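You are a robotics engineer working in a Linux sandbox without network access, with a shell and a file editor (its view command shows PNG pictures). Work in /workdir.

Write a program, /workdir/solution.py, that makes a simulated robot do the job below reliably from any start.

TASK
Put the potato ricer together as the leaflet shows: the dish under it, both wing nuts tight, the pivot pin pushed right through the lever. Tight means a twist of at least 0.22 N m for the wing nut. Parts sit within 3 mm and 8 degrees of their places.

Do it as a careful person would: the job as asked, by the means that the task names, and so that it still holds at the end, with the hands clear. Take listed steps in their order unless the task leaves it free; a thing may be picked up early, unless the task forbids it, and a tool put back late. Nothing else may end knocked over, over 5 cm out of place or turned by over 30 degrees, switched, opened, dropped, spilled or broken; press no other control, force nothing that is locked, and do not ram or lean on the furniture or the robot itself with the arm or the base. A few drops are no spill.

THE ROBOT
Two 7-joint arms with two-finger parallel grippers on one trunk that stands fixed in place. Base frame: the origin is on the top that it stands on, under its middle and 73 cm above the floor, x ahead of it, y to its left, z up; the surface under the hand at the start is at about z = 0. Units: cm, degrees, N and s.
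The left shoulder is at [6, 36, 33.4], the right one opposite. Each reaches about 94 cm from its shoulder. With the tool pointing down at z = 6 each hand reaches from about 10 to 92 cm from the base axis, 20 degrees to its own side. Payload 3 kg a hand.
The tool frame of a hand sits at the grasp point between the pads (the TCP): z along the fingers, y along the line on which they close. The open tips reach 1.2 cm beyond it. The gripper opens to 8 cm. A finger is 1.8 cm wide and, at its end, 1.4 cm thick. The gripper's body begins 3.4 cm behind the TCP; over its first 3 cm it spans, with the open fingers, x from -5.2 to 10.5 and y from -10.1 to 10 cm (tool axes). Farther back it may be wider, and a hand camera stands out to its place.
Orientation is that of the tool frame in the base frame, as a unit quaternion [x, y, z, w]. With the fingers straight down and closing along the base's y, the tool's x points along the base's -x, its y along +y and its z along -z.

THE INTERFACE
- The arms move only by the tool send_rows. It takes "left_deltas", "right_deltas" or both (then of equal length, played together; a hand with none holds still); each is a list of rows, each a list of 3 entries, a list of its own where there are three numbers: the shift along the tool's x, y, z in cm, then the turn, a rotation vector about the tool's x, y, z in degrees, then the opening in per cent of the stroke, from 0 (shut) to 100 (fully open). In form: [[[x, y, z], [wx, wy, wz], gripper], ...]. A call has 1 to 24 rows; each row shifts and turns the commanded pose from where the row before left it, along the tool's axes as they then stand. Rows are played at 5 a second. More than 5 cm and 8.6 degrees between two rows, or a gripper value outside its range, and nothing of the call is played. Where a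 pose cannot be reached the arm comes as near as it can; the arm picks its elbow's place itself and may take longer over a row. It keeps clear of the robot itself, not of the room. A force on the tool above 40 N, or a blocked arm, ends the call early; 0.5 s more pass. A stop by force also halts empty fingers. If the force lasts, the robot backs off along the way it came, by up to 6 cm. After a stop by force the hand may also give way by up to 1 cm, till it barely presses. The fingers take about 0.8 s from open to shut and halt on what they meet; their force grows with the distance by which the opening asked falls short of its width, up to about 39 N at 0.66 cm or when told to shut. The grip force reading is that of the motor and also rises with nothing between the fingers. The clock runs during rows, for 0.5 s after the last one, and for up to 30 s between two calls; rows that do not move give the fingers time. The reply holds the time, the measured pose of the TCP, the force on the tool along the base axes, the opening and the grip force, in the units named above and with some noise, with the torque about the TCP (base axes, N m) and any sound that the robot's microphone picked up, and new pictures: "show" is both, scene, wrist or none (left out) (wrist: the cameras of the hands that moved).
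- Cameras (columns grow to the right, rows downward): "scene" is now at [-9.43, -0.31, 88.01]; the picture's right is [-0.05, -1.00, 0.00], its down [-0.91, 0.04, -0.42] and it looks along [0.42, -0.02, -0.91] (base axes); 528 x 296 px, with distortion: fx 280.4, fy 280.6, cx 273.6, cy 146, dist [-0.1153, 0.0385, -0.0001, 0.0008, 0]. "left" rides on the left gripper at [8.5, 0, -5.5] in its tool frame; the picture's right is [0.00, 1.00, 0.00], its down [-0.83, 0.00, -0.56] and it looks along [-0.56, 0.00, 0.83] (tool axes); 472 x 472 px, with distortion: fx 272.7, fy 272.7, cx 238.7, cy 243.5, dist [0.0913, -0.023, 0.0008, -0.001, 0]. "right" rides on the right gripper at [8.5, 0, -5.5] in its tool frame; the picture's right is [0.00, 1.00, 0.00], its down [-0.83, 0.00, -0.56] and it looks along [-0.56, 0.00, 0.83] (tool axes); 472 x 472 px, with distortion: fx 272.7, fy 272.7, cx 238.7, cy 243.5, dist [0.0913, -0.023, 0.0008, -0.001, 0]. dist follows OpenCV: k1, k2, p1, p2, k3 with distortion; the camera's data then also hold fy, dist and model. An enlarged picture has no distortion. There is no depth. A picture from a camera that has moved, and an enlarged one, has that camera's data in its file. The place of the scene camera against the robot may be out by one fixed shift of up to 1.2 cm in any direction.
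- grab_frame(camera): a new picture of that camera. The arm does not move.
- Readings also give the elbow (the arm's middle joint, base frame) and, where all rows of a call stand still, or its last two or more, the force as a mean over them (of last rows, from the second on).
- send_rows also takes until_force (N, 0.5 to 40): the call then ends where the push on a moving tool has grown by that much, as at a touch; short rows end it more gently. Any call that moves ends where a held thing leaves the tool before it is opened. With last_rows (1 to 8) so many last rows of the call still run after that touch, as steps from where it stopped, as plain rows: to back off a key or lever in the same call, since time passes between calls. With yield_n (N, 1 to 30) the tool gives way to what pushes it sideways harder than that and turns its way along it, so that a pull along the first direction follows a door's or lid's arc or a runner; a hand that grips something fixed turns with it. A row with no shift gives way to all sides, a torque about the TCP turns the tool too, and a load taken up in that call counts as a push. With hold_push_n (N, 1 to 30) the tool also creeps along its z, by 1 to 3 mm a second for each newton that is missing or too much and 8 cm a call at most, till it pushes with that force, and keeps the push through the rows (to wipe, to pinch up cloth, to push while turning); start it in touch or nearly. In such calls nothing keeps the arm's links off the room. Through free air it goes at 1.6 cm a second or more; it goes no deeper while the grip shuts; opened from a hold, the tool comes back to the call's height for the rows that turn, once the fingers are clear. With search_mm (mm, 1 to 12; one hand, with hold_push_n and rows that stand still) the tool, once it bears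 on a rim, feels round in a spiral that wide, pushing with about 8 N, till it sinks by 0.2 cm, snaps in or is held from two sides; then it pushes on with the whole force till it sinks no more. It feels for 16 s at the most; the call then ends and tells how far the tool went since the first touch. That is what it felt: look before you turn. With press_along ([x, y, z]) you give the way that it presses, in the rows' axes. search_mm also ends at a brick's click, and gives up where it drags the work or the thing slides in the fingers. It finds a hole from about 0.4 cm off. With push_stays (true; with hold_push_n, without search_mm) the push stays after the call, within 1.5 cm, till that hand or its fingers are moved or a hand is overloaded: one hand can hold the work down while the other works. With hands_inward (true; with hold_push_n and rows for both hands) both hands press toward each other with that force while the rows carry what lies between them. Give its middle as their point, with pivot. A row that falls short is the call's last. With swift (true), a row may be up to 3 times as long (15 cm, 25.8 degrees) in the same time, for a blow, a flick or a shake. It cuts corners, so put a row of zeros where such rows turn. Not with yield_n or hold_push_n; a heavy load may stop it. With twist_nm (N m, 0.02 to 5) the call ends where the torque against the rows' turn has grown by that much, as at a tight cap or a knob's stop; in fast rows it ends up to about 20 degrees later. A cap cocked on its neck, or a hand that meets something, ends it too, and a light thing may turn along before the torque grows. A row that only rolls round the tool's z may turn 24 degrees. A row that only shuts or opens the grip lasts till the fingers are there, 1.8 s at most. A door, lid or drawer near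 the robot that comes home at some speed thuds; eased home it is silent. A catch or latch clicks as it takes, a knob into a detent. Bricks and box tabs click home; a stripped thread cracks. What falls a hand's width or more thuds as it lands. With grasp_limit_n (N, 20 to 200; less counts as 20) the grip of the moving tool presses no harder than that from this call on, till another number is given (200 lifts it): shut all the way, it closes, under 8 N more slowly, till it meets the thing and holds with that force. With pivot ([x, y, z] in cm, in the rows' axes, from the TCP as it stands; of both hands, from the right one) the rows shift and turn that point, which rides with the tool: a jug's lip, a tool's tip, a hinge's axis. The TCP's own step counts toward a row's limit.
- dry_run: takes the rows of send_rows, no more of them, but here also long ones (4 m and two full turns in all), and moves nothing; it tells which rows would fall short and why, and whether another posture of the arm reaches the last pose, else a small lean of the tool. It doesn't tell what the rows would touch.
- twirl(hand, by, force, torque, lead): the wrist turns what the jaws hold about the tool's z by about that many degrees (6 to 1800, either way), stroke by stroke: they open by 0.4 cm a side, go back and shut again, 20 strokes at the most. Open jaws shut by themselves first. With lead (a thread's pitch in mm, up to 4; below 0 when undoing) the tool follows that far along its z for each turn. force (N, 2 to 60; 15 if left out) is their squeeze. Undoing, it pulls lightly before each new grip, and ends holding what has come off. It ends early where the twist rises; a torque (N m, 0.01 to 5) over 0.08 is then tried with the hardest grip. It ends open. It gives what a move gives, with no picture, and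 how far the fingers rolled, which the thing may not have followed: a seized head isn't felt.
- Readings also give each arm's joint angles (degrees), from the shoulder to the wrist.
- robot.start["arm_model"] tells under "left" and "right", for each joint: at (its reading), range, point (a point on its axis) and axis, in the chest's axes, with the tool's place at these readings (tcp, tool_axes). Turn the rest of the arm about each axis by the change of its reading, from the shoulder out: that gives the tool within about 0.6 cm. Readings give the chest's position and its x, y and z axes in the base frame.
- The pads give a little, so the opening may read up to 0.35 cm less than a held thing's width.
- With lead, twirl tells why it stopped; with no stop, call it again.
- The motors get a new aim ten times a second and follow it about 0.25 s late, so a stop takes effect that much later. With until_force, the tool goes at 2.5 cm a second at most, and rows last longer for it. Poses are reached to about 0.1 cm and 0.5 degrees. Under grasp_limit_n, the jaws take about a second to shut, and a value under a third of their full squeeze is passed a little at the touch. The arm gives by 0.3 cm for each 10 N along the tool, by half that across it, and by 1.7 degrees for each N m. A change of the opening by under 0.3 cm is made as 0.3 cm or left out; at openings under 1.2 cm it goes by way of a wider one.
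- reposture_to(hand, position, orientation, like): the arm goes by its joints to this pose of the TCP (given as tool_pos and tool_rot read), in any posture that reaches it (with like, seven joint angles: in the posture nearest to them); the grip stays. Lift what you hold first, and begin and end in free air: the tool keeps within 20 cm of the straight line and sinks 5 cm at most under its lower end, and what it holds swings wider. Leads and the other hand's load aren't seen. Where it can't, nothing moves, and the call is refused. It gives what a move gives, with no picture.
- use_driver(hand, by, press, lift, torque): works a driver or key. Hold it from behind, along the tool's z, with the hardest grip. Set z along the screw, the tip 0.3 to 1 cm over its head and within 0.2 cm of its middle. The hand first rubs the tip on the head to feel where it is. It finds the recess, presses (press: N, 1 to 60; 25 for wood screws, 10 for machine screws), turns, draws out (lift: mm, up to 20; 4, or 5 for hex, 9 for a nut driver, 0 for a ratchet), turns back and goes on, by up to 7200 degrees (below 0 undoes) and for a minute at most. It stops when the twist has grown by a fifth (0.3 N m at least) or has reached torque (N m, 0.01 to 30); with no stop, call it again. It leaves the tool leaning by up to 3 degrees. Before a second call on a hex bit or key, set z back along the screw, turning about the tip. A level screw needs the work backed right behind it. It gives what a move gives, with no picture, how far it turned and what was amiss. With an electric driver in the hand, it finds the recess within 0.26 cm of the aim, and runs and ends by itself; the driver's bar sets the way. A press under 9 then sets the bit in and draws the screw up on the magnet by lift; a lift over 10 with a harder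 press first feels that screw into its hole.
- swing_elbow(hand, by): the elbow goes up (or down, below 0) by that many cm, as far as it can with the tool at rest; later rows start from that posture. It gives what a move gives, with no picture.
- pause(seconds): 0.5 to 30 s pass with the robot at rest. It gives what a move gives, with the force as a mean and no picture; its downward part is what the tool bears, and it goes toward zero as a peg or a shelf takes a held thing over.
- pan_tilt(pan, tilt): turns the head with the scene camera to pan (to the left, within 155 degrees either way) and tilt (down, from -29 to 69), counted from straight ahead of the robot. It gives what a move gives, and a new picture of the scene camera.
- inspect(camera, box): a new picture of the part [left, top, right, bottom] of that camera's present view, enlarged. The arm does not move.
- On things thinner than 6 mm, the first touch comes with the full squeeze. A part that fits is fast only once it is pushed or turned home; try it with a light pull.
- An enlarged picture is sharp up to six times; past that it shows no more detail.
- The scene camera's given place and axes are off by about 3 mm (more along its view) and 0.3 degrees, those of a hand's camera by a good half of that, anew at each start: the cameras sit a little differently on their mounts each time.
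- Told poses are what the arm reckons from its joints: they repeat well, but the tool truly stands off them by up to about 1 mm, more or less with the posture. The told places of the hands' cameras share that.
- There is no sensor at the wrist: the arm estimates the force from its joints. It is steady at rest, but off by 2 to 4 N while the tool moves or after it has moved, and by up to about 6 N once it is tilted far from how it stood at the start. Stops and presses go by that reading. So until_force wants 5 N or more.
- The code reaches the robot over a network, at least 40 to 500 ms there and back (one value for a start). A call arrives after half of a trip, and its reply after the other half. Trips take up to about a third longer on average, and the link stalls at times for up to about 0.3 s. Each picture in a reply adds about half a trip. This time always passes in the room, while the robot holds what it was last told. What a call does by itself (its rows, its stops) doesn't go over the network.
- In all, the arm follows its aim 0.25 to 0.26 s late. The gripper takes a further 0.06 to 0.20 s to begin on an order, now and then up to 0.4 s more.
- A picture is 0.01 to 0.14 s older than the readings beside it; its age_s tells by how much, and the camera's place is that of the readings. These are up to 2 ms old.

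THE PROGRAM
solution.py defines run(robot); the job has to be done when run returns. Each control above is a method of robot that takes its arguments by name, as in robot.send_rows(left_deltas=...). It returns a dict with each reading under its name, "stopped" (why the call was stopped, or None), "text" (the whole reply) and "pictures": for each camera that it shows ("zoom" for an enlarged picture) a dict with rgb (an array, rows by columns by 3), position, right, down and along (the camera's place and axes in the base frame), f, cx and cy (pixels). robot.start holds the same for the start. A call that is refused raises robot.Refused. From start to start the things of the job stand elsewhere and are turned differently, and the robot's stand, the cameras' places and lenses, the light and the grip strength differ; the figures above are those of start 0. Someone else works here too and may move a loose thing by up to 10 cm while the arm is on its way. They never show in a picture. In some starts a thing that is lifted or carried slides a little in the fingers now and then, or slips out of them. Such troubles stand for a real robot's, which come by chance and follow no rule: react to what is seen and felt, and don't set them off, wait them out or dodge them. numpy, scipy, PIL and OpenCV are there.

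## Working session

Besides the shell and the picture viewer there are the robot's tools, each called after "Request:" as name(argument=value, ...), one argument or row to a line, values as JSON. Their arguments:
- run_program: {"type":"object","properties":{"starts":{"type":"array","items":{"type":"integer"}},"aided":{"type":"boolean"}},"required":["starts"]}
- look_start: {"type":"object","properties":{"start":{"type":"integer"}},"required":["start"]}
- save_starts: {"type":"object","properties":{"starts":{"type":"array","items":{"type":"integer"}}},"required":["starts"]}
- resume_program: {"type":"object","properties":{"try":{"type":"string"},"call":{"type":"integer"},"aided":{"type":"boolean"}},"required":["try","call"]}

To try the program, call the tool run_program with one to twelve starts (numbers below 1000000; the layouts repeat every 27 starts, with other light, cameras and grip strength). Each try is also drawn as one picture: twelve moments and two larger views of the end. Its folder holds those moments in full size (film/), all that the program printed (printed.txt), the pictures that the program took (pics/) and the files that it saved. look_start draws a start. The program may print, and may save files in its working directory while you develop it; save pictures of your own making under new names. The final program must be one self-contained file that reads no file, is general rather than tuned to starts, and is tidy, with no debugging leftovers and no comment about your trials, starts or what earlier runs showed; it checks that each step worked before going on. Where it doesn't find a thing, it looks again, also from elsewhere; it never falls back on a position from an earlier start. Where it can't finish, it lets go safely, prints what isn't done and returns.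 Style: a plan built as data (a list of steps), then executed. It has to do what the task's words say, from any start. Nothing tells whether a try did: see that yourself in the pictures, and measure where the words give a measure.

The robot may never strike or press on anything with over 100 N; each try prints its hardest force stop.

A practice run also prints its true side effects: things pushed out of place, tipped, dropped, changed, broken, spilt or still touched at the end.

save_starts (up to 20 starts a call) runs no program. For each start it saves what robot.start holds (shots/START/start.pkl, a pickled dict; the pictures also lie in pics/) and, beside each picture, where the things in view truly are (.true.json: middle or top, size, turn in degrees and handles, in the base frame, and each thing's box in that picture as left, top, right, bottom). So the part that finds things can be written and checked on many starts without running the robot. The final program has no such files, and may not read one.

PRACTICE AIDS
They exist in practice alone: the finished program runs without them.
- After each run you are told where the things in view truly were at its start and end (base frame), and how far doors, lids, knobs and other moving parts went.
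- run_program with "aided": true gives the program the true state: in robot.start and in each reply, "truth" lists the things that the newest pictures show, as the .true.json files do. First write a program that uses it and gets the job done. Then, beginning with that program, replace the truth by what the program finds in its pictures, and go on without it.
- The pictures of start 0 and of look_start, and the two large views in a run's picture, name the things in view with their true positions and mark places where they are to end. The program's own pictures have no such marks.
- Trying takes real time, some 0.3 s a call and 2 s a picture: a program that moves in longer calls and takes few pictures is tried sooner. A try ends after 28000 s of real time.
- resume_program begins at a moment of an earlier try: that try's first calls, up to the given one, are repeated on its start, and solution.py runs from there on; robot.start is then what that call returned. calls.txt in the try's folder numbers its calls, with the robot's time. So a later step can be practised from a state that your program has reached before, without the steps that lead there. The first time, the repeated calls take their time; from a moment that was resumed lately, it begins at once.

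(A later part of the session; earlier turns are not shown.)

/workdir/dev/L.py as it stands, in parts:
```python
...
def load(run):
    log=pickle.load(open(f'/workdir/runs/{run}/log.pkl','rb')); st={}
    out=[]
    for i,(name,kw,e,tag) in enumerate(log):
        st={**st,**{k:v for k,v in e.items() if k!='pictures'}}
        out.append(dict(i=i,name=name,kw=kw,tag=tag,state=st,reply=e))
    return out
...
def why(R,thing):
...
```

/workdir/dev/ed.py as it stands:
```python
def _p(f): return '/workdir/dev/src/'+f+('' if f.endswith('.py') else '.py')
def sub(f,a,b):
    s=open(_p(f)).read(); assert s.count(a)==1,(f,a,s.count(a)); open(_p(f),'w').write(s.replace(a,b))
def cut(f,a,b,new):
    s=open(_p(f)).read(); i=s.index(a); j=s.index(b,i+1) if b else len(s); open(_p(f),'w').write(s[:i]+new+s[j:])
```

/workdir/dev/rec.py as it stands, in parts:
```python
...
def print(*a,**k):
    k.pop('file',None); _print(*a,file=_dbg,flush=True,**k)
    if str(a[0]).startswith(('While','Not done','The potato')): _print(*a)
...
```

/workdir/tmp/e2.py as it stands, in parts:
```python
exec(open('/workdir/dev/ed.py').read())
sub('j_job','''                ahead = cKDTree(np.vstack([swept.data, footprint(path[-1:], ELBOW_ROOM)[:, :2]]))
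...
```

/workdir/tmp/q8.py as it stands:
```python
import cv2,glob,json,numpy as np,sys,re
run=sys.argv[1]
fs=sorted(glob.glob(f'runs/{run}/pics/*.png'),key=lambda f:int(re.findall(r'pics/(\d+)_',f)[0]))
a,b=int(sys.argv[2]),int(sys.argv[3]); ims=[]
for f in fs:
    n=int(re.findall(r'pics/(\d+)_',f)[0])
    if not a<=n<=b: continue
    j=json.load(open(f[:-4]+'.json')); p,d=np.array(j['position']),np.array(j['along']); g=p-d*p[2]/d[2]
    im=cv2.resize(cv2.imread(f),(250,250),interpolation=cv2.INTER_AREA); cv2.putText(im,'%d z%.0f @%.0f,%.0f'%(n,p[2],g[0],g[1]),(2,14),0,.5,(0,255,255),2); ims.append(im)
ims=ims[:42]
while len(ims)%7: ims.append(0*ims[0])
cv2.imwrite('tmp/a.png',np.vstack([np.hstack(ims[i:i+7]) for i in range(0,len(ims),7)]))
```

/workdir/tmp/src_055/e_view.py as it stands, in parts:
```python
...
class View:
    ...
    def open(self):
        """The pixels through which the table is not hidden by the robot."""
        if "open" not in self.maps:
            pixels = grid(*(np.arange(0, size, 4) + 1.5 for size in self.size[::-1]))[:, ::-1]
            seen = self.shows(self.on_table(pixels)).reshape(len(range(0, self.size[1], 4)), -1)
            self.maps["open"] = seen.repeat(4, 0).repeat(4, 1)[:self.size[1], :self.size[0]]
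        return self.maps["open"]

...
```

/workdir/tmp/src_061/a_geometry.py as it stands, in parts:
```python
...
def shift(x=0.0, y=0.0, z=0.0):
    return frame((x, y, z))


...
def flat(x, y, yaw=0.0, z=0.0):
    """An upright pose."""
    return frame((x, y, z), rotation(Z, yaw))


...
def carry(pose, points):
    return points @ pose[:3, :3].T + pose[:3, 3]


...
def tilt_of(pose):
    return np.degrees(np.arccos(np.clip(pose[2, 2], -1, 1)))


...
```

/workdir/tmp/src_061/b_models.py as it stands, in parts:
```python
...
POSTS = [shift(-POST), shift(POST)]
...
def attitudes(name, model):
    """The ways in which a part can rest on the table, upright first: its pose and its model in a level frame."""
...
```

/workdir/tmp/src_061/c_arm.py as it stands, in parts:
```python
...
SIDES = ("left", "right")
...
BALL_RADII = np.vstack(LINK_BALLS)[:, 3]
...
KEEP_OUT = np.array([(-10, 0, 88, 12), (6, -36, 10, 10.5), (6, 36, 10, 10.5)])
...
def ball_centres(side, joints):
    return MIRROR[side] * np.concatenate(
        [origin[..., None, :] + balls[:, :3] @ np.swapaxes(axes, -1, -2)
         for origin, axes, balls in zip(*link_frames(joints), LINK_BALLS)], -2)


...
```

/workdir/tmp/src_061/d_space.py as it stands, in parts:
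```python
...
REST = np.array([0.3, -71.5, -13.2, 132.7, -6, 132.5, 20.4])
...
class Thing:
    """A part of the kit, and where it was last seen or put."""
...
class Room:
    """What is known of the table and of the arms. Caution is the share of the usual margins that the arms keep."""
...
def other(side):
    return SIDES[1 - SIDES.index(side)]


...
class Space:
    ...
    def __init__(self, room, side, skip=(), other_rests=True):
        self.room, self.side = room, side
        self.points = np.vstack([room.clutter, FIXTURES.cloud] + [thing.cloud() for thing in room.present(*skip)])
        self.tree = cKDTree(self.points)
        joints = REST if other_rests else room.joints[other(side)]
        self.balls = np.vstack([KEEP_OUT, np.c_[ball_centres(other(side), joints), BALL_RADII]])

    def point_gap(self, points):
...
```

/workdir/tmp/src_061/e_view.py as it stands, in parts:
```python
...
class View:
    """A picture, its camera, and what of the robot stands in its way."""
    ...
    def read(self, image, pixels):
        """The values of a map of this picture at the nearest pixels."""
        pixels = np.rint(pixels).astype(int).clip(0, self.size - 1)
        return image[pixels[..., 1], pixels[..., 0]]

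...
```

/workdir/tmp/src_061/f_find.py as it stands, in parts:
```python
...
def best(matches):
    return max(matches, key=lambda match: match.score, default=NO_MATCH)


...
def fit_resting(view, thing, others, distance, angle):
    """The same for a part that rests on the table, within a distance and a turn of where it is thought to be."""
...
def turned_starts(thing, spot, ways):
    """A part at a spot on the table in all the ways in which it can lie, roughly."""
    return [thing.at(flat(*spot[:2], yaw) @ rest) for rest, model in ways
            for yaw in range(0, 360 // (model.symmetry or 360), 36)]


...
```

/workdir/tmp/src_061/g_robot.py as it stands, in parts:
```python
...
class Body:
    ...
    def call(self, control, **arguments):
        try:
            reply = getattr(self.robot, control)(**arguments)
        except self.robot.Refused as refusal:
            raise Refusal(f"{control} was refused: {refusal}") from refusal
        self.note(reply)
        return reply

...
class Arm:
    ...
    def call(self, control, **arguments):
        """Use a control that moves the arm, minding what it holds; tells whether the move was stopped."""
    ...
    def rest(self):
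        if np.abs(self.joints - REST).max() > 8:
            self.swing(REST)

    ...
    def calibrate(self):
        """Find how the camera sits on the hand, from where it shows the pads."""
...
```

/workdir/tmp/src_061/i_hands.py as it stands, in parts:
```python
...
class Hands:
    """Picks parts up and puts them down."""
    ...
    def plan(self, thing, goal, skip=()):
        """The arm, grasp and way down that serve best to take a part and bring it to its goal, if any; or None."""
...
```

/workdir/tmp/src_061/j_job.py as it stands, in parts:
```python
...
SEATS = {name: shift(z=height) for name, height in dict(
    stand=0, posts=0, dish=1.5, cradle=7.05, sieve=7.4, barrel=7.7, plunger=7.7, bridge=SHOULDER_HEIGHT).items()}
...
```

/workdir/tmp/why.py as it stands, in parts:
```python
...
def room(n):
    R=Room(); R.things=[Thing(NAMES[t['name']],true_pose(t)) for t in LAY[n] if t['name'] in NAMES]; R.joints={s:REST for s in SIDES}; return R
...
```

View /workdir/tmp/a.png

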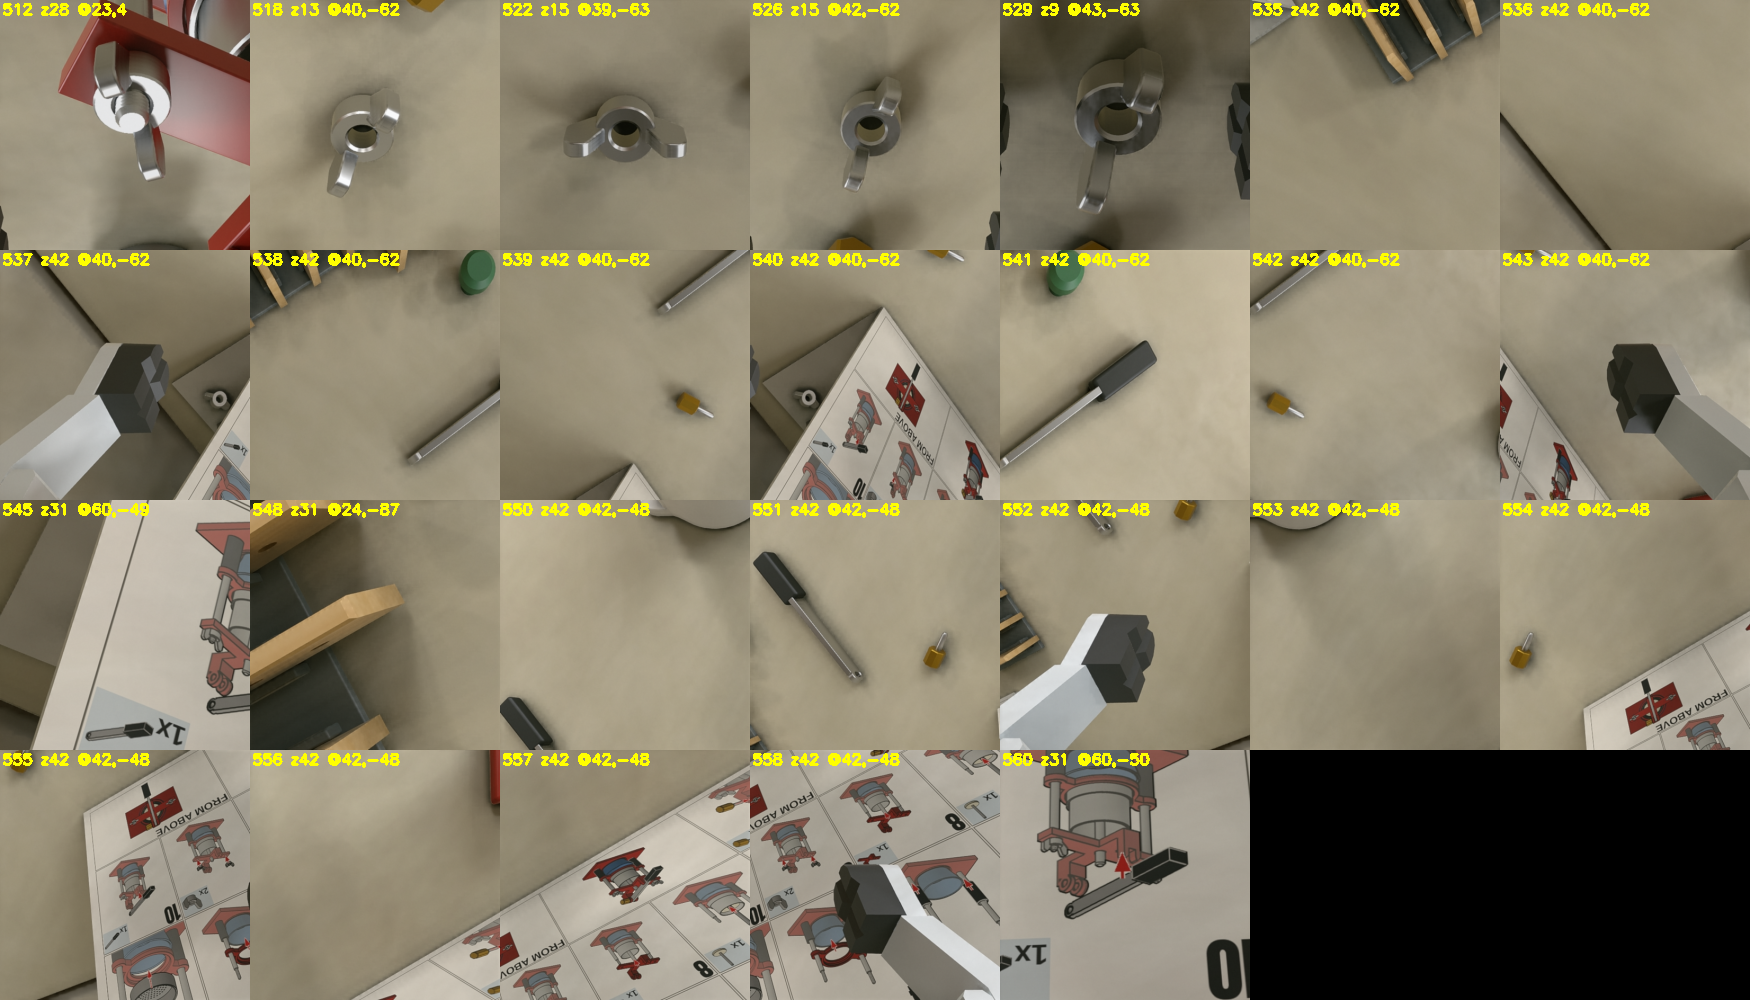

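```bash
cd /workdir && python3 tmp/q8.py 061_start1022 690 720; cat dev/src/c_arm.py | sed -n 1,60p; cat > tmp/q9.py <<'EOF'
exec(open('/workdir/dev/L.py').read())
R=Room(); R.joints={s:REST for s in SIDES}
R.things=[Thing('stand',flat(26.9,0.7,-103)),Thing('leaflet',flat(45,-28.9,-90)),Thing('pin',flat(14.2,-47.5,134))]
why(R,R.things[-1])
EOF
python3 tmp/q9.py
```

```text
# ---------------------------------------------------------------- the arms' geometry

SIDES = ("left", "right")
MIRROR = {"left": np.array([1.0, -1.0, 1.0]), "right": np.ones(3)}
SHOULDER = np.array([6.0, -36.0, 33.4])
UPPER_ARM = np.array([8.25, 0, 31.6])
FOREARM = np.array([-8.25, 0, 38.4])
WRIST = np.array([-8.8, 0, 20.7])
JOINT_LOW = np.array([-164, -99, -164, 6, -164, -33, -209.0])
JOINT_HIGH = np.array([164, 99, 164, 174, 164, 179, 119.0])
FULL_OPENING = 8.0
DOWN = turn(Y, 180)
MOUNT = frame((8.5, 0, -5.5), np.array([[0, 1, 0], [-0.8268, 0, -0.5625], [-0.5625, 0, 0.8268]]).T)

# Balls that cover each link, as (x, y, z, radius) in the link's frame.
LINK_BALLS = [np.array(balls, float) for balls in (
    [(0, 0, -19, 6.5), (0, -1.5, -11, 6.5), (0, 1.5, -11, 6.5), (0, -6.5, -1, 6.7), (0, 6.5, -1, 6.7)],
    [(0, -3, 8, 7), (0, 3, 8, 7), (0, 0, 17, 6.5)],
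    [(-5, -2, -7, 7), (-5, 2, -7, 7), (0, -5.5, 0, 6.5), (0, 5.5, 0, 6.5)],
    [(-6, -2, 5, 7), (-6, 2, 5, 7), (-8.25, 0, 14, 6.5)],
    [(0, -2, -17, 6.5), (0, 2, -17, 6.5), (0, -6, -9, 5.5), (0, 6, -9, 5.5), (0, -7, 0, 5.5), (0, 7, 0, 5.5)],
    [(0, 0, 0, 6), (-8.8, 0, -2, 6), (-8.8, 0, 5, 5.5)],
    [(0, -6, -7, 5.5), (0, 6, -7, 5.5), (0, 0, -7, 6), (8.5, 0, -7, 3), (0, -3.5, -1, 4), (0, 3.5, -1, 4)])]
BALL_RADII = np.vstack(LINK_BALLS)[:, 3]
COLUMN, LIMB, FOREARM_BALLS = slice(0, 8), slice(8, -6), slice(15, -6)
HAND_BOXES = [((-2.1, 2.1), (-10.2, 10.2), (-5, -3.4)), ((-3.2, 3.2), (-10.3, 10.3), (-10.5, -5)),
              ((-5.3, 0), (-1.8, 1.8), (-8, -4.3)), ((7.6, 10.9), (-1.5, 1.5), (-8.2, -4.7)),
              ((3, 8.5), (-1.2, 1.2), (-10, -6.3)), ((-4.5, 4.5), (-4.5, 4.5), (-17, -10.5)),
              ((-2.5, 2.5), (-10, 10), (-15.7, -11.3))]
FINGER_BOXES = [(0.95, 1.45, (-0.7, 1.2)), (1.05, 2.0, (-1.5, -0.7)), (1.1, 2.7, (-3.4, -1.5))]

# Balls that the robot keeps its arms out of: round the head, and round the feet of the arms.
KEEP_OUT = np.array([(-10, 0, 88, 12), (6, -36, 10, 10.5), (6, 36, 10, 10.5)])

# The mast of the head, facing ahead, and the feet of the arms.
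FIXTURES = Model(
    [Tube(0, 4.8, 0, 3.2, None), Tube(0, 3.7, 3.2, 8.6, None), block((-10.5, 7.3), (-2.5, 2.5), (8.6, 10.8)),
     block((-1.6, 1.6), (-1.6, 1.6), (0, 55), pose=shift(-0.3, 0, 10.6) @ turn(Y, -9))]
    + [shape for y in (-36, 36) for shape in (
        Tube(0, 7, 0, 12, None, shift(6, y)), block((-9.5, 11), (y - 9.9, y + 9.9), (0, 2.5)),
        block((-9, 7), (y - 7.5, y + 7.5), (2.5, 9)))])


def finger_boxes(opening):
    return [((-half, half), sorted((side * opening / 2, side * (opening / 2 + thick))), zs)
            for side in (-1, 1) for half, thick, zs in FINGER_BOXES]


def link_frames(joints):
    """Origins and axes of the seven links of a right arm; the last is the tool frame."""
    axes = list(itertools.accumulate(
        (rotation(axis, joints[..., index]) for index, axis in enumerate((Z, Y, Z, Y, Z, Y, Z))), np.matmul))
    elbow = SHOULDER + axes[2] @ UPPER_ARM
    wrist = elbow + axes[3] @ FOREARM
    shoulder = np.broadcast_to(SHOULDER, elbow.shape)
    return [shoulder, shoulder, elbow, elbow, wrist, wrist, wrist + axes[5] @ WRIST], axes


def mirrored(side, pose):
-0.9 right cost 8 hand -0.6 joint 6 arm 5.3 own 5.5 [ 13.3  -46.56   1.76] [ -32.   38.  -23.  149. -158.  -27.  -30.]
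-1.1 right cost 32 hand -0.8 joint 15 arm 4.0 own 4.8 [ 13.3  -46.56   1.67] [-16.  29. -26. 159.  14.  57. -15.]
-2.2 right cost 2 hand -1.9 joint 13 arm 2.2 own 3.8 [ 13.3  -46.56   1.65] [ -40.   26.  -22.  161. -151.  -11.  -45.]
-2.6 right cost 18 hand -2.2 joint 12 arm 3.5 own 2.0 [ 13.3  -46.56   1.77] [ 57.  81. -61. 162.  77.  97. -57.]
-3.0 right cost 18 hand -2.6 joint 12 arm 3.6 own 6.8 [ 13.3  -46.56   1.77] [  20.  -85. -117.  162.  -80.  107. -129.]
```

View /workdir/tmp/a.png

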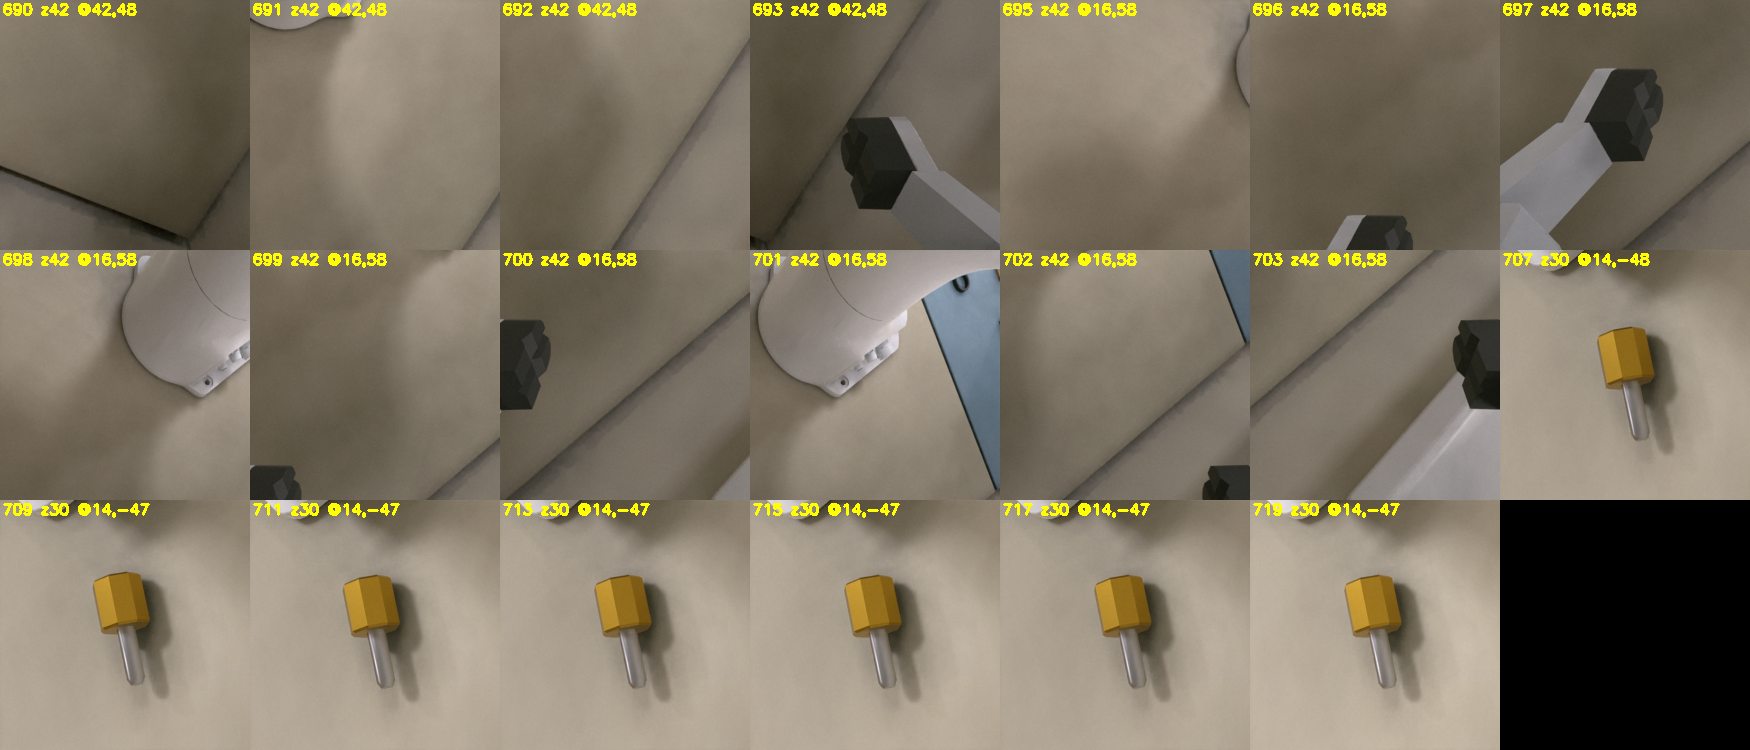

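```bash
cd /workdir && cat > tmp/e3.py <<'EOF'
exec(open('/workdir/dev/ed.py').read())
sub('d_space','''        self.balls = np.vstack([KEEP_OUT, np.c_[ball_centres(other(side), joints), BALL_RADII]])
''','''        keep_out = KEEP_OUT - (0, 0, 0, 3 * (1 - room.caution))
        self.balls = np.vstack([keep_out, np.c_[ball_centres(other(side), joints), BALL_RADII]])
''')
EOF
python3 tmp/e3.py; cat >> tmp/q9.py <<'EOF'
H=Hands(R,{},None)
for c in (.5,.25):
    R.caution=c; print(c); why(R,R.things[-1]); p=H.plan(R.things[-1],None)
    if p: print([q[:3,3] for q in p.way.poses],p.way.posture)
EOF
python3 tmp/q9.py; tail -32 runs/061_start1022/calls.txt | awk '{printf "%s:%s:%s ", $1,$2,substr($4,1,3)}'
```

```text
-0.9 right cost 8 hand -0.6 joint 6 arm 5.3 own 5.5 [ 13.3  -46.56   1.76] [ -32.   38.  -23.  149. -158.  -27.  -30.]
-1.1 right cost 32 hand -0.8 joint 15 arm 4.0 own 4.8 [ 13.3  -46.56   1.67] [-16.  29. -26. 159.  14.  57. -15.]
-2.2 right cost 2 hand -1.9 joint 13 arm 2.2 own 3.8 [ 13.3  -46.56   1.65] [ -40.   26.  -22.  161. -151.  -11.  -45.]
-2.6 right cost 18 hand -2.2 joint 12 arm 3.5 own 2.0 [ 13.3  -46.56   1.77] [ 57.  81. -61. 162.  77.  97. -57.]
-3.0 right cost 18 hand -2.6 joint 12 arm 3.6 own 6.8 [ 13.3  -46.56   1.77] [  20.  -85. -117.  162.  -80.  107. -129.]
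0.5
-0.5 right cost 8 hand 0.4 joint 6 arm 6.8 own 5.5 [ 13.3  -46.56   1.76] [ -32.   38.  -23.  149. -158.  -27.  -30.]
-0.7 right cost 2 hand -0.4 joint 13 arm 3.7 own 3.8 [ 13.3  -46.56   1.65] [ -40.   26.  -22.  161. -151.  -11.  -45.]
-1.1 right cost 18 hand -0.7 joint 12 arm 3.5 own 2.0 [ 13.3  -46.56   1.77] [ 57.  81. -61. 162.  77.  97. -57.]
-1.1 right cost 32 hand -0.8 joint 15 arm 4.0 own 4.8 [ 13.3  -46.56   1.67] [-16.  29. -26. 159.  14.  57. -15.]
-2.5 right cost 0 hand -2.1 joint 4 arm 0.2 own 1.7 [ 13.3  -46.56   1.45] [ -82.   17.   10.  170. -158.    8.  -48.]
plan pin None inf None
0.25
0.0 right cost 2 hand 0.4 joint 13 arm 4.4 own 3.8 [ 13.3  -46.56   1.65] [ -40.   26.  -22.  161. -151.  -11.  -45.]
-0.3 right cost 18 hand 0.0 joint 12 arm 3.5 own 2.0 [ 13.3  -46.56   1.77] [ 57.  81. -61. 162.  77.  97. -57.]
-0.5 right cost 8 hand 0.4 joint 6 arm 7.6 own 5.5 [ 13.3  -46.56   1.76] [ -32.   38.  -23.  149. -158.  -27.  -30.]
-1.1 right cost 32 hand -0.8 joint 15 arm 4.0 own 4.8 [ 13.3  -46.56   1.67] [-16.  29. -26. 159.  14.  57. -15.]
-1.7 right cost 0 hand -1.4 joint 4 arm 0.9 own 1.7 [ 13.3  -46.56   1.45] [ -79.   17.    9.  170. -160.    7.  -45.]
plan pin right 48.1 2.0
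[array([ 13.3 , -46.56,   7.5 ]), array([ 13.3 , -46.56,   1.65])] [  -6.92   17.18  -54.27  164.38 -153.24  -22.34  -42.  ]
637:1140.5:ins 638:1140.8:ins 639:1141.0:ins 640:1141.2:ins 641:1141.4:ins 642:1141.7:ins 643:1143.5:rep 644:1143.7:ins 645:1143.9:ins 646:1144.1:ins 647:1144.3:ins 648:1144.6:ins 649:1144.8:ins 650:1145.0:ins 651:1145.3:ins 652:1145.5:ins 653:1150.3:rep 654:1153.0:rep 655:1153.2:ins 656:1155.6:rep 657:1155.7:ins 658:1158.1:rep 659:1158.2:ins 660:1160.7:rep 661:1160.8:ins 662:1163.2:rep 663:1163.4:ins 664:1165.8:rep 665:1166.0:ins 666:1168.4:rep 667:1168.5:ins 668:1171.6:rep 
```

```bash
cd /workdir && cat > tmp/x1022.py <<'EOF'
_ck=checkpoint
def checkpoint(job,index,step):
    R=job.room
    if index==0:
        for c in ('scene','left','right'): job.body.lenses[c]=job.body.call('grab_frame',camera=c)['pictures'][c]
        S=flat(26.9,0.7,-103); R.things=[Thing('stand',S),Thing('leaflet',flat(45,-28.9,-90)),Thing('pin',flat(14.2,-47.5,134))]
        for n,p in [(n,SEATS[n]) for n in('dish','cradle','sieve','barrel','plunger','bridge','lever')]+[(n,shift(z=h)@q) for q in POSTS for n,h in(('spacer',1.5),('nut',16.8))]:
            t=Thing(n,S@p); t.fitted=True; R.things.append(t)
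        for a in job.arms.values(): a.rest(); a.calibrate()
    return index<17 or _ck(job,index,step)
EOF
bash dev/build.sh dev/rec.py tmp/x1022.py
cat > tmp/q10.py <<'EOF'
exec(open('/workdir/dev/L.py').read())
import json
def view(run,n):
    f=f'runs/{run}/pics/{n:03d}_zoom'; j=json.load(open(f+'.json')); j['rgb']=cv2.imread(f+'.png')[...,::-1]; return View(j)
class A:
    def look(s,*a): return s.v
for n,p in ((563,(32,-70.4)),(642,(34.6,-57.8)),(681,(48.4,12)),(713,(48.4,12)),(548,(24,-87)),(614,(34,-91))):
    v=view('061_start1029',n); t=Thing('nut',flat(*p,0)); middle=carry(t.pose,t.model.middle)
    t0=time.time(); m=best(fit_resting(v,e,[],1.5,19) for e in turned_starts(t,middle,t.attitudes())); print(n,round(m.score,2),round(tilt_of(m.pose)),round(time.time()-t0),flush=True)
EOF
(timeout 280 python3 tmp/q10.py > tmp/q10.txt 2>&1 &) ; grep -h "located nut" runs/0[345]*/dbg.txt | awk '{print $3, $(NF-3)}' | sort -n | head -20 | tr '\n' ';'; cat dev/src/f_find.py | sed -n 100,241p
```

```text
2490 solution.py
nut not;nut not;nut not;nut not;nut not;nut not;nut not;nut not;nut not;nut not;0.30 90.0/124;0.30 90.0/124;0.31 90.0/0;0.35 90.0/124;0.41 90.0/124;0.42 90.0/124;0.46 90.0/0;0.54 0.0/0;0.55 0.0/0;0.55 0.0/0;    spots = spots[(busy > 0.3 * len(points) * step) & (coloured > model.radius * scale / 2)]
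    scores = np.zeros((len(spots), len(yaws)))
    batches = np.array_split(np.arange(len(spots)), 1 + len(spots) * len(points) // (3 * BATCH))
    for (index, yaw), batch in itertools.product(enumerate(yaws), batches):
        edge, ahead, inside, outside = (each @ rotation(Z, yaw).T for each in (
            points, points + 0.01 * directions, patch, model.surroundings[::2]))
        likely = batch[view.read(painted, view.project(inside + spots[batch, None])).mean(1) > 0.25]
        here = spots[likely, None]
        pixels = view.project(edge + here)
        along = unit(view.project(ahead + here) - pixels)
        match = (view.read(grain, pixels) * (along[..., 1] + 1j * along[..., 0]) ** 2).real.mean(1)
        around = 1 - view.read(detail, view.project(outside + here)).mean(1)
        scores[likely, index] = match / (0.4 + 0.6 * view.read(bare, pixels).mean(1)) * around ** (6 / model.radius)
    poses = []
    while len(poses) < count and scores.size and scores.max() > 0:
        where, which = np.unravel_index(scores.argmax(), scores.shape)
        poses.append(flat(*spots[where, :2], yaws[which]))
        turned = np.abs((yaws - yaws[which] + sweep / 2) % sweep - sweep / 2)
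        scores[np.ix_(length(spots - spots[where]) < model.radius, (turned < 60) | (model.symmetry != 1))] = 0
    return poses, step


def specks(view, known, count):
    """The spots where a plan view shows something small and grey by itself, with sharp edges in all directions."""
    def spread(image, size):
        return cv2.GaussianBlur(np.float32(image), (0, 0), size * scale)

    scale = view.scale(np.zeros(3))
    grey = np.log(cv2.GaussianBlur(view.rgb, (0, 0), 0.8).sum(-1) + 30)
    slope = cv2.Sobel(grey, cv2.CV_32F, 1, 0) + 1j * cv2.Sobel(grey, cv2.CV_32F, 0, 1)
    slope *= view.unhidden() & ~view.covered(known, 0.6)
    grain = slope ** 2 / (np.abs(slope) + 1e-6)
    near, wide = (spread(np.abs(slope), size) - np.hypot(spread(grain.real, size), spread(grain.imag, size))
                  for size in (0.7, 2.5))
    strength = near / (wide + 0.05) * np.minimum(1, 5 * spread(view.paint("grey"), 0.7))
    peaks = np.argwhere((strength == cv2.dilate(strength, np.ones((int(4 * scale),) * 2))) & (strength > 0.1))
    spots = view.on_table(peaks[np.argsort(-strength[tuple(peaks.T)])[:count], ::-1])
    return spots + (view.eye - spots) / view.eye[2]


def turned_starts(thing, spot, ways):
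    """A part at a spot on the table in all the ways in which it can lie, roughly."""
    return [thing.at(flat(*spot[:2], yaw) @ rest) for rest, model in ways
            for yaw in range(0, 360 // (model.symmetry or 360), 36)]


def isolation(view, thing, known):
    """How bare the table is round a thing, from 0 to 1."""
    band = view.covered([thing], 2) & ~view.covered([thing, *known], 0.7) & view.unhidden()
    return 1 - np.abs(view.grain(1)[band]).sum() / (1 + band.sum())


def overlap(thing, points):
    """The share of a part that lies over some points, or of these that lie under it, whichever is greater."""
    own, points = thing.cloud()[:, :2], points[:, :2]
    return max((cKDTree(first).query(second, distance_upper_bound=0.5)[0] < 0.5).mean()
               for first, second in ((own, points), (points, own)))


def is_mistaken(thing, known):
    """Whether a part is seen where a fixture or a known thing is; it may lie across a part of other colours."""
    paints = set(thing.model.paints)
    taken = [each.cloud() for each in known if each.name not in GRIPS or paints & set(each.model.paints)]
    return any(overlap(thing, points) > 0.3 for points in taken + [FIXTURES.cloud[FIXTURES.cloud[:, 2] < 4]])


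def rate(view, starts, known, distance, angle):
    """How well a plan view bears out a part that lies by itself on the table, near one of some poses."""
    score, pose = best(fit_resting(view, thing, known, distance, angle) for thing in starts)
    found = starts[0].at(pose)
    return Match(score * isolation(view, found, known) ** min(3, 12 / found.model.radius), pose)


def candidates(view, thing, known, ways):
    """Where a plan view may show a part, resting in one of some ways, apart from the known things."""
    found = []
    if thing.name == "nut":
        found += [rate(view, turned_starts(thing, spot, ways), known, 1.4, 20) for spot in specks(view, known, 4)]
    else:
        for rest, model in ways:
            poses, step = scan(view, model, known, 4)
            found += [rate(view, [thing.at(pose @ rest)], known, 1.5 * step, np.degrees(2 * step / model.radius))
                      for pose in poses]
    return [match for match in found if not is_mistaken(thing.at(match.pose), known)]


def confirm(views, thing, known):
    """How well all the views that show its place bear out a part; those from near by count most."""
    weights = [view.shows(thing.cloud(), known).mean() ** 2 * 40 / view.eye[2] for view in views]
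    votes, pose = 0.0, None
    for index in np.argsort(weights)[::-1]:
        view, weight = views[index], weights[index]
        if weight > 0.05:
            distance = 1.5 if pose is None or view.eye[2] > 60 else 0.5
            start = thing if pose is None else thing.at(pose)
            match = rate(view, [start], known, distance, 30 / thing.model.radius)
            votes, pose = votes + weight * match.score, match.pose if pose is None else pose
    return Match(votes / (sum(weights) + 0.15), thing.pose if pose is None else pose)


def identify(views, thing, known, ways, likelihood):
    """The places that the views bear out for a part, the best first, given how likely each is beforehand."""
    def weighed(match):
        return Match(match.score * likelihood(match.pose), match.pose)

    found = sorted((weighed(match) for view in views for match in candidates(view, thing, known, ways)),
                   key=lambda match: -match.score)
    chosen = []
    for match in found:
        gaps = [apart(match.pose, each.nearest(each.pose, match.pose)) for each in chosen]
        if match.score > 0.4 * found[0].score and not any(np.less(gap, (1.5, 15)).all() for gap in gaps):
            chosen.append(thing.at(match.pose))
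    rivals = [each for first in chosen[:6] for each in first.lookalikes() if tilt_of(each.pose) < 20]
    rated = [weighed(confirm(views, each, known)) for each in chosen[:6] + rivals]
    print("identify", thing.name, " ".join("%.2f@%.0f,%.0f/%.0f" % (m.score, *m.pose[:2, 3], tilt_of(m.pose)) for m in sorted(rated, key=lambda m: -m.score)[:3]))  # DEBUG
    return sorted(rated, key=lambda match: -match.score)


def chart(views, things):
    """Points that stand for whatever else is on the table, and the spots where nothing can be put down. A narrow mark
    by itself and without colour is taken for a shadow; what stands as far back as the leaflet counts as that tall."""
    xs, ys = np.arange(-10.0, 76), np.arange(-90.0, 91)
    cells = grid(xs, ys, [0])
    plain, busy, tinted, beside = np.zeros((4, len(cells)), bool)
    for view in views:
        seen, pixels, known = view.shows(cells), view.project(cells), view.covered(things, 1.8)
        marks = (np.abs(view.grain(1)) > 0.6) | ~view.paint("grey") | view.paint("black"), ~view.paint("grey")
        marked, coloured = (view.read(cv2.blur(np.float32(each & ~known & view.unhidden()), (19, 19)) > 0.12, pixels)
                            for each in marks)
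        unknown = seen & ~view.read(known, pixels)
        plain |= unknown & ~marked
        busy |= unknown & marked
        tinted |= unknown & coloured
        beside |= seen & view.read(view.covered([each for each in things if each.name != "leaflet"], 1.8), pixels)
    tinted, broad, busy = (
        cv2.morphologyEx(np.uint8(each & ~plain).reshape(len(xs), -1), cv2.MORPH_OPEN, np.ones((size, size)))
        for each, size in ((tinted, 3), (busy, 5), (busy, 3)))
    busy = (busy & cv2.dilate(tinted | broad, np.ones((17, 17)))).ravel() > 0
    leaflet = next(each for each in things if each.name == "leaflet")
    tops = (1.75 * carry(inverse(leaflet.pose), cells)[:, 1]).clip(CLUTTER_HEIGHT, leaflet.model.high[2] + 1)
    clutter = [cells[busy] + share * np.outer(tops[busy], Z) for share in (1, 0.75, 0.5, 0.25)]
    return np.vstack(clutter), cells[busy | ~(plain | beside)]
```

Request:
resume_program(
  try="061_start1022",
  call=655,
  aided=true,
)

```text
start 1022: the program ran to its end; ended at 1233 s after 52 calls; force stops 0; side effects: none; picture: runs/062_start1022/film.png
truly, at the start (base frame, cm): ricer stand middle [24.2, -30.9, 9.2], turned -80.0 degrees; mash dish middle [7.9, -20.1, 2.2], turned -109.0 degrees; spacer tube middle [13.9, -5.8, 2.8], turned -119.0 degrees; spacer tube middle [17.1, 0.8, 2.8], turned -57.0 degrees; ricer cradle middle [34.5, -3.4, 0.5], turned -107.0 degrees; ricing sieve middle [38.1, -19.5, 1.0], turned -92.0 degrees; ricer barrel middle [38.6, -36.5, 3.0], turned -85.0 degrees; ricer plunger middle [31.7, -47.4, 5.5], turned -69.0 degrees; ricer lever middle [27.8, -70.9, 0.9], turned -86.0 degrees; wing nut middle [22.2, 4.7, 1.0], turned -64.0 degrees; wing nut middle [40.4, -60.0, 1.0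], turned -79.0 degrees; ricer leaflet middle [54.7, -28.9, 13.3], turned -90.0 degrees
truly, at the end (base frame, cm): ricer stand middle [26.9, 0.7, 9.2], turned -103.0 degrees; mash dish middle [27.0, 0.6, 3.7], turned 131.0 degrees; spacer tube middle [25.4, -6.1, 4.3], turned -122.0 degrees; spacer tube middle [28.4, 7.5, 4.3], turned -55.0 degrees; ricer cradle middle [26.9, 0.8, 7.5], turned -103.0 degrees; ricing sieve middle [26.9, 0.8, 8.4], turned 22.0 degrees; ricer barrel middle [26.9, 0.8, 10.7], turned 150.0 degrees; ricer plunger middle [26.9, 0.8, 13.2], turned -52.0 degrees; ricer bridge middle [27.1, 0.7, 18.2], turned -102.0 degrees; ricer lever middle [23.0, 1.6, 19.5], turned -103.0 degrees; pivot pin middle [31.5, -1.5, 19.4], turned -102.0 degrees; wing nut middle [28.4, 7.5, 17.8], turned 41.0 degrees; wing nut middle [25.4, -6.1, 17.8], turned 57.0 degrees
While trying to put the pivot pin in: no hand can get at the pin.
While trying to put the pivot pin in: no hand can get at the pin.
The potato ricer is put together.
```

```bash
cd /workdir; cat tmp/q10.txt; python3 - <<'EOF'
exec(open('/workdir/dev/L.py').read())
log=load('062_start1022'); last=None
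for c in log:
    n=sorted((t['centre'][1],t['yaw']) for t in c['reply'].get('truth') or [] if t['name']=='wing nut')
    if n and n!=last: print(c['i'],c['name'],n); last=n
EOF
cut -c1-130 runs/062_start1022/dbg.txt | uniq | tail -32
```

```text
563 0.31 90 4
642 0.32 90 5
681 0.32 90 4
713 0.31 90 4
548 0.27 90 4
614 0.41 90 4
0 start [(-6.1, 57.0), (7.5, 41.0)]
mount left [0.25 0.11 0.04] 0.48
mount right [-0.17 -0.01  0.15] 0.54
== 17 put the pivot pin in 1159.2 #8 cpu 2
plan pin None inf None
While trying to put the pivot pin in: no hand can get at the pin.
plan pin None inf None
not located pin 0.01
While trying to put the pivot pin in: no hand can get at the pin.
identify pin 0.23@20,-34/0 0.23@20,-34/0 0.14@18,-35/0
   located pin 0.60 err [0.09 0.05 0.  ] yaw -0.1 tilt 0.0/0 #20 cpu 8
plan pin left 31.7 8.0
   located pin 0.59 err [ 0.01 -0.02  0.  ] yaw 0.0 tilt 0.0/0 #25 cpu 8
there pin [-0.09 -0.    0.08  0.    0.05 -0.22] 0.86 #28 cpu 9
grip pin 1.97 19.9
hold pin [-0.08  0.   -0.11  0.08  0.22  0.05] 0.85
   held pin 0.85 err [0.09 0.02 0.04] yaw -0.4 tilt 0.1/0 #31 cpu 10
hold pin [-0.    0.   -0.01  0.03  0.02  0.04] 0.67
   held pin 0.67 err [0.01 0.08 0.08] yaw -0.1 tilt 0.1/0 #35 cpu 11
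guide bridge [-0.04 -0.13 -0.02  0.05  0.08  0.54] 0.41
   stand stand 0.41 err [-0.12  0.07  0.  ] yaw 0.5 tilt 0.0/0 #36 cpu 11
   #38 send_rows stopped in row 12 (left hand): the force on the tool changed by as much as was asked; the  
lower pin -0.06 [0.07 0.04 0.02] [-0.7, -2.3, 0.3] #38 cpu 11
== 18 press the pivot pin home 1208.2 #40 cpu 11
guide bridge [ 0.04  0.08 -0.02  0.06  0.03 -0.05] 0.68
   stand stand 0.68 err [-0.05  0.01  0.  ] yaw 0.5 tilt 0.0/0 #45 cpu 12
pressed 4.93 [-0.5, 1.4, -0.9] #49 cpu 12
== 19 take the hands away 1227.2 #50 cpu 12
The potato ricer is put together.
```

```bash
cd /workdir && bash dev/final.sh; cp solution.py tmp/solution_063.py; diff tmp/solution_061.py solution.py; grep -c "DEBUG\|dbg\|pickle" solution.py; pgrep -af q10
```

```text
2380 solution.py
unused eye in edges
625c625,626
<         self.balls = np.vstack([KEEP_OUT, np.c_[ball_centres(other(side), joints), BALL_RADII]])
---
>         keep_out = KEEP_OUT - (0, 0, 0, 3 * (1 - room.caution))
>         self.balls = np.vstack([keep_out, np.c_[ball_centres(other(side), joints), BALL_RADII]])
0
```

Request:
run_program(
  starts=[1031,1032,1033,1034],
)

```text
start 1031: the program ran to its end; ended at 1179 s after 607 calls; force stops 0; side effects: none; picture: runs/063_start1031/film.png
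truly, at the start (base frame, cm): ricer stand middle [27.5, -22.0, 9.2], turned -79.0 degrees; mash dish middle [11.6, -16.2, 2.2], turned -115.0 degrees; spacer tube middle [17.2, 0.0, 2.8], turned -72.0 degrees; spacer tube middle [22.6, 7.4, 2.8], turned -63.0 degrees; ricer cradle middle [36.2, -0.5, 0.5], turned -92.0 degrees; ricing sieve middle [41.3, -14.6, 1.0], turned -90.0 degrees; ricer barrel middle [41.4, -27.3, 3.0], turned -101.0 degrees; ricer plunger middle [40.8, -38.2, 5.5], turned -89.0 degrees; ricer bridge middle [23.6, -45.0, 2.4], turned -82.0 degrees; ricer lever middle [27.6, -60.7, 0.9], turned -106.0 degrees; pivot pin middle [36.7, -47.8, 1.0], turned -89.0 degrees; wing nut middle [24.9, 14.9, 1.0], turned -52.0 degrees; wing nut middle [42.7, -50.3, 1.0], turned -76.0 degrees; ricer leaflet middle [58.3, -20.8, 13.3], turned -87.0 degrees; green lid knob middle [23.5, -72.5, 1.7], turned -180.0 degrees
truly, at the end (base frame, cm): ricer stand middle [30.9, 0.6, 9.2], turned -119.0 degrees; mash dish middle [31.0, 0.5, 3.7], turned -116.0 degrees; spacer tube middle [27.6, -5.5, 4.3], turned -73.0 degrees; spacer tube middle [34.3, 6.7, 4.3], turned -82.0 degrees; ricer cradle middle [30.9, 0.6, 7.5], turned -119.0 degrees; ricing sieve middle [30.8, 0.5, 8.4], turned -8.0 degrees; ricer barrel middle [30.8, 0.5, 10.7], turned -80.0 degrees; ricer plunger middle [30.9, 0.5, 13.2], turned -68.0 degrees; ricer bridge middle [31.1, 0.5, 18.2], turned -119.0 degrees; ricer lever middle [27.4, 2.5, 19.5], turned -118.0 degrees; pivot pin middle [34.8, -2.8, 19.4], turned -119.0 degrees; wing nut middle [34.3, 6.7, 17.8], turned -156.0 degrees; wing nut middle [27.6, -5.5, 17.8], turned 25.0 degrees
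While trying to slide the cradle down the posts: the fingers met something on the way to the cradle.
The potato ricer is put together.

start 1032: the program ran to its end; ended at 1033 s after 557 calls; force stops 0; side effects: none; picture: runs/063_start1032/film.png
truly, at the start (base frame, cm): ricer stand middle [24.8, -23.1, 9.2], turned -85.0 degrees; mash dish middle [14.7, -4.5, 2.2], turned -108.0 degrees; spacer tube middle [10.9, 9.7, 2.8], turned -58.0 degrees; spacer tube middle [21.2, 9.5, 2.8], turned -108.0 degrees; ricer cradle middle [37.6, -0.8, 0.5], turned -67.0 degrees; ricing sieve middle [41.0, -16.5, 1.0], turned -96.0 degrees; ricer barrel middle [37.1, -26.5, 3.0], turned -83.0 degrees; ricer plunger middle [41.8, -41.6, 5.5], turned -91.0 degrees; ricer bridge middle [25.5, -44.2, 2.4], turned -95.0 degrees; ricer lever middle [30.7, -61.0, 0.9], turned -69.0 degrees; pivot pin middle [36.7, -51.3, 1.0], turned -115.0 degrees; wing nut middle [23.3, 17.7, 1.0], turned -64.0 degrees; wing nut middle [48.2, -49.8, 1.0], turned -76.0 degrees; ricer leaflet middle [58.6, -14.1, 13.3], turned -87.0 degrees
truly, at the end (base frame, cm): ricer stand middle [32.1, -1.7, 9.2], turned -104.0 degrees; mash dish middle [32.2, -1.8, 3.7], turned -74.0 degrees; spacer tube middle [30.3, -8.5, 4.3], turned -66.0 degrees; spacer tube middle [33.8, 5.0, 4.3], turned -113.0 degrees; ricer cradle middle [32.0, -1.7, 7.5], turned -104.0 degrees; ricing sieve middle [32.1, -1.7, 8.4], turned -60.0 degrees; ricer barrel middle [32.2, -1.8, 10.7], turned -148.0 degrees; ricer plunger middle [32.1, -1.8, 13.2], turned -35.0 degrees; ricer bridge middle [32.3, -1.9, 18.2], turned -104.0 degrees; ricer lever middle [28.1, -0.8, 19.5], turned -104.0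 degrees; pivot pin middle [36.6, -4.2, 19.4], turned -104.0 degrees; wing nut middle [33.8, 5.0, 17.8], turned -135.0 degrees; wing nut middle [30.3, -8.5, 17.8], turned 42.0 degrees
While trying to slide the cradle down the posts: the fingers did not close properly on the cradle.
While trying to slide the cradle down the posts: the fingers did not close properly on the cradle.
The potato ricer is put together.

start 1033: the program ran to its end; ended at 1322 s after 716 calls; force stops 0; side effects: none; picture: runs/063_start1033/film.png
truly, at the start (base frame, cm): ricer stand middle [23.7, -15.9, 9.2], turned -93.0 degrees; mash dish middle [17.0, 2.1, 2.2], turned -79.0 degrees; spacer tube middle [22.1, 11.1, 2.8], turned -106.0 degrees; spacer tube middle [30.3, 13.9, 2.8], turned -76.0 degrees; ricer cradle middle [41.2, 8.2, 0.5], turned -83.0 degrees; ricing sieve middle [38.6, -9.0, 1.0], turned -99.0 degrees; ricer barrel middle [40.4, -22.7, 3.0], turned -99.0 degrees; ricer plunger middle [42.1, -32.5, 5.5], turned -102.0 degrees; ricer bridge middle [24.9, -36.2, 2.4], turned -87.0 degrees; ricer lever middle [34.3, -55.9, 0.9], turned -58.0 degrees; pivot pin middle [39.1, -43.2, 1.0], turned -121.0 degrees; wing nut middle [34.8, 23.7, 1.0], turned -79.0 degrees; wing nut middle [49.2, -44.1, 1.0], turned -97.0 degrees; ricer leaflet middle [59.6, -6.9, 13.3], turned -89.0 degrees; short vented board middle [37.5, -80.5, 3.2], turned -90.0 degrees; short vented board middle [41.5, -80.5, 3.2], turned -90.0 degrees
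truly, at the end (base frame, cm): ricer stand middle [27.2, -3.4, 9.2], turned -106.0 degrees; mash dish middle [27.3, -3.4, 3.7], turned -143.0 degrees; spacer tube middle [29.1, 3.3, 4.3], turned -20.0 degrees; spacer tube middle [25.3, -10.1, 4.3], turned -54.0 degrees; ricer cradle middle [27.2, -3.5, 7.5], turned 74.0 degrees; ricing sieve middle [27.3, -3.5, 8.4], turned -85.0 degrees; ricer barrel middle [27.4, -3.6, 10.7], turned -145.0 degrees; ricer plunger middle [27.3, -3.6, 13.2], turned -28.0 degrees; ricer bridge middle [27.5, -3.6, 18.2], turned -106.0 degrees; ricer lever middle [23.3, -2.4, 19.5], turned -106.0 degrees; pivot pin middle [31.7, -6.0, 19.4], turned -106.0 degrees; wing nut middle [29.2, 3.3, 17.8], turned -142.0 degrees; wing nut middle [25.3, -10.2, 17.8], turned 42.0 degrees
While trying to set the stand within reach: the dish slipped out of the right hand.
While trying to put the bridge on the posts: the bridge slipped out of the left hand.
While trying to put the bridge on the posts: the bridge slipped out of the left hand.
While trying to put on the first wing nut: the nut slipped out of the right hand.
While trying to put on the first wing nut: the fingers did not close properly on the nut.
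While trying to put on the first wing nut: the nut slipped out of the left hand.
While trying to put on the first wing nut: the fingers did not close properly on the nut.
While trying to put on the first wing nut: found no place to put the nut down.
While trying to lay the lever in the bridge: the lever slipped out of the right hand.
The potato ricer is put together.

start 1034: the program ran to its end; ended at 1224 s after 632 calls; force stops 0; side effects: none; picture: runs/063_start1034/film.png
truly, at the start (base frame, cm): ricer stand middle [24.2, 34.1, 9.2], turned -76.0 degrees; mash dish middle [20.7, 52.2, 2.2], turned -91.0 degrees; ricer cradle middle [35.8, 57.3, 0.5], turned -81.0 degrees; ricing sieve middle [40.2, 41.1, 1.0], turned -88.0 degrees; ricer barrel middle [40.4, 28.6, 3.0], turned -113.0 degrees; ricer plunger middle [38.1, 18.2, 5.5], turned -83.0 degrees; ricer bridge middle [18.5, 10.1, 2.4], turned -78.0 degrees; ricer lever middle [41.9, -2.0, 0.9], turned -97.0 degrees; pivot pin middle [48.2, 13.0, 1.0], turned -96.0 degrees; wing nut middle [32.7, 69.9, 1.0], turned -97.0 degrees; wing nut middle [53.9, 9.2, 1.0], turned -89.0 degrees; ricer leaflet middle [57.3, 38.7, 13.3], turned -90.0 degrees
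truly, at the end (base frame, cm): ricer stand middle [27.4, 0.7, 9.2], turned -80.0 degrees; mash dish middle [27.5, 0.7, 3.7], turned -132.0 degrees; spacer tube middle [26.2, 7.6, 4.3], turned -158.0 degrees; spacer tube middle [28.7, -6.2, 4.3], turned -123.0 degrees; ricer cradle middle [27.4, 0.8, 7.5], turned 100.0 degrees; ricing sieve middle [27.4, 0.8, 8.4], turned -148.0 degrees; ricer barrel middle [27.5, 0.7, 10.7], turned -34.0 degrees; ricer plunger middle [27.5, 0.7, 13.2], turned -43.0 degrees; ricer bridge middle [27.7, 0.8, 18.2], turned -80.0 degrees; ricer lever middle [23.4, 0.0, 19.5], turned -79.0 degrees; pivot pin middle [32.6, 0.5, 19.4], turned -80.0 degrees; wing nut middle [28.6, -6.2, 17.8], turned 66.0 degrees; wing nut middle [26.2, 7.6, 17.8], turned -111.0 degrees
While trying to set the stand within reach: the bridge slipped out of the right hand.
While trying to put on the second wing nut: the nut slipped out of the left hand.
While trying to put on the second wing nut: the nut slipped out of the left hand.
While trying to put on the second wing nut: the nut slipped out of the left hand.
The potato ricer is put together.
```

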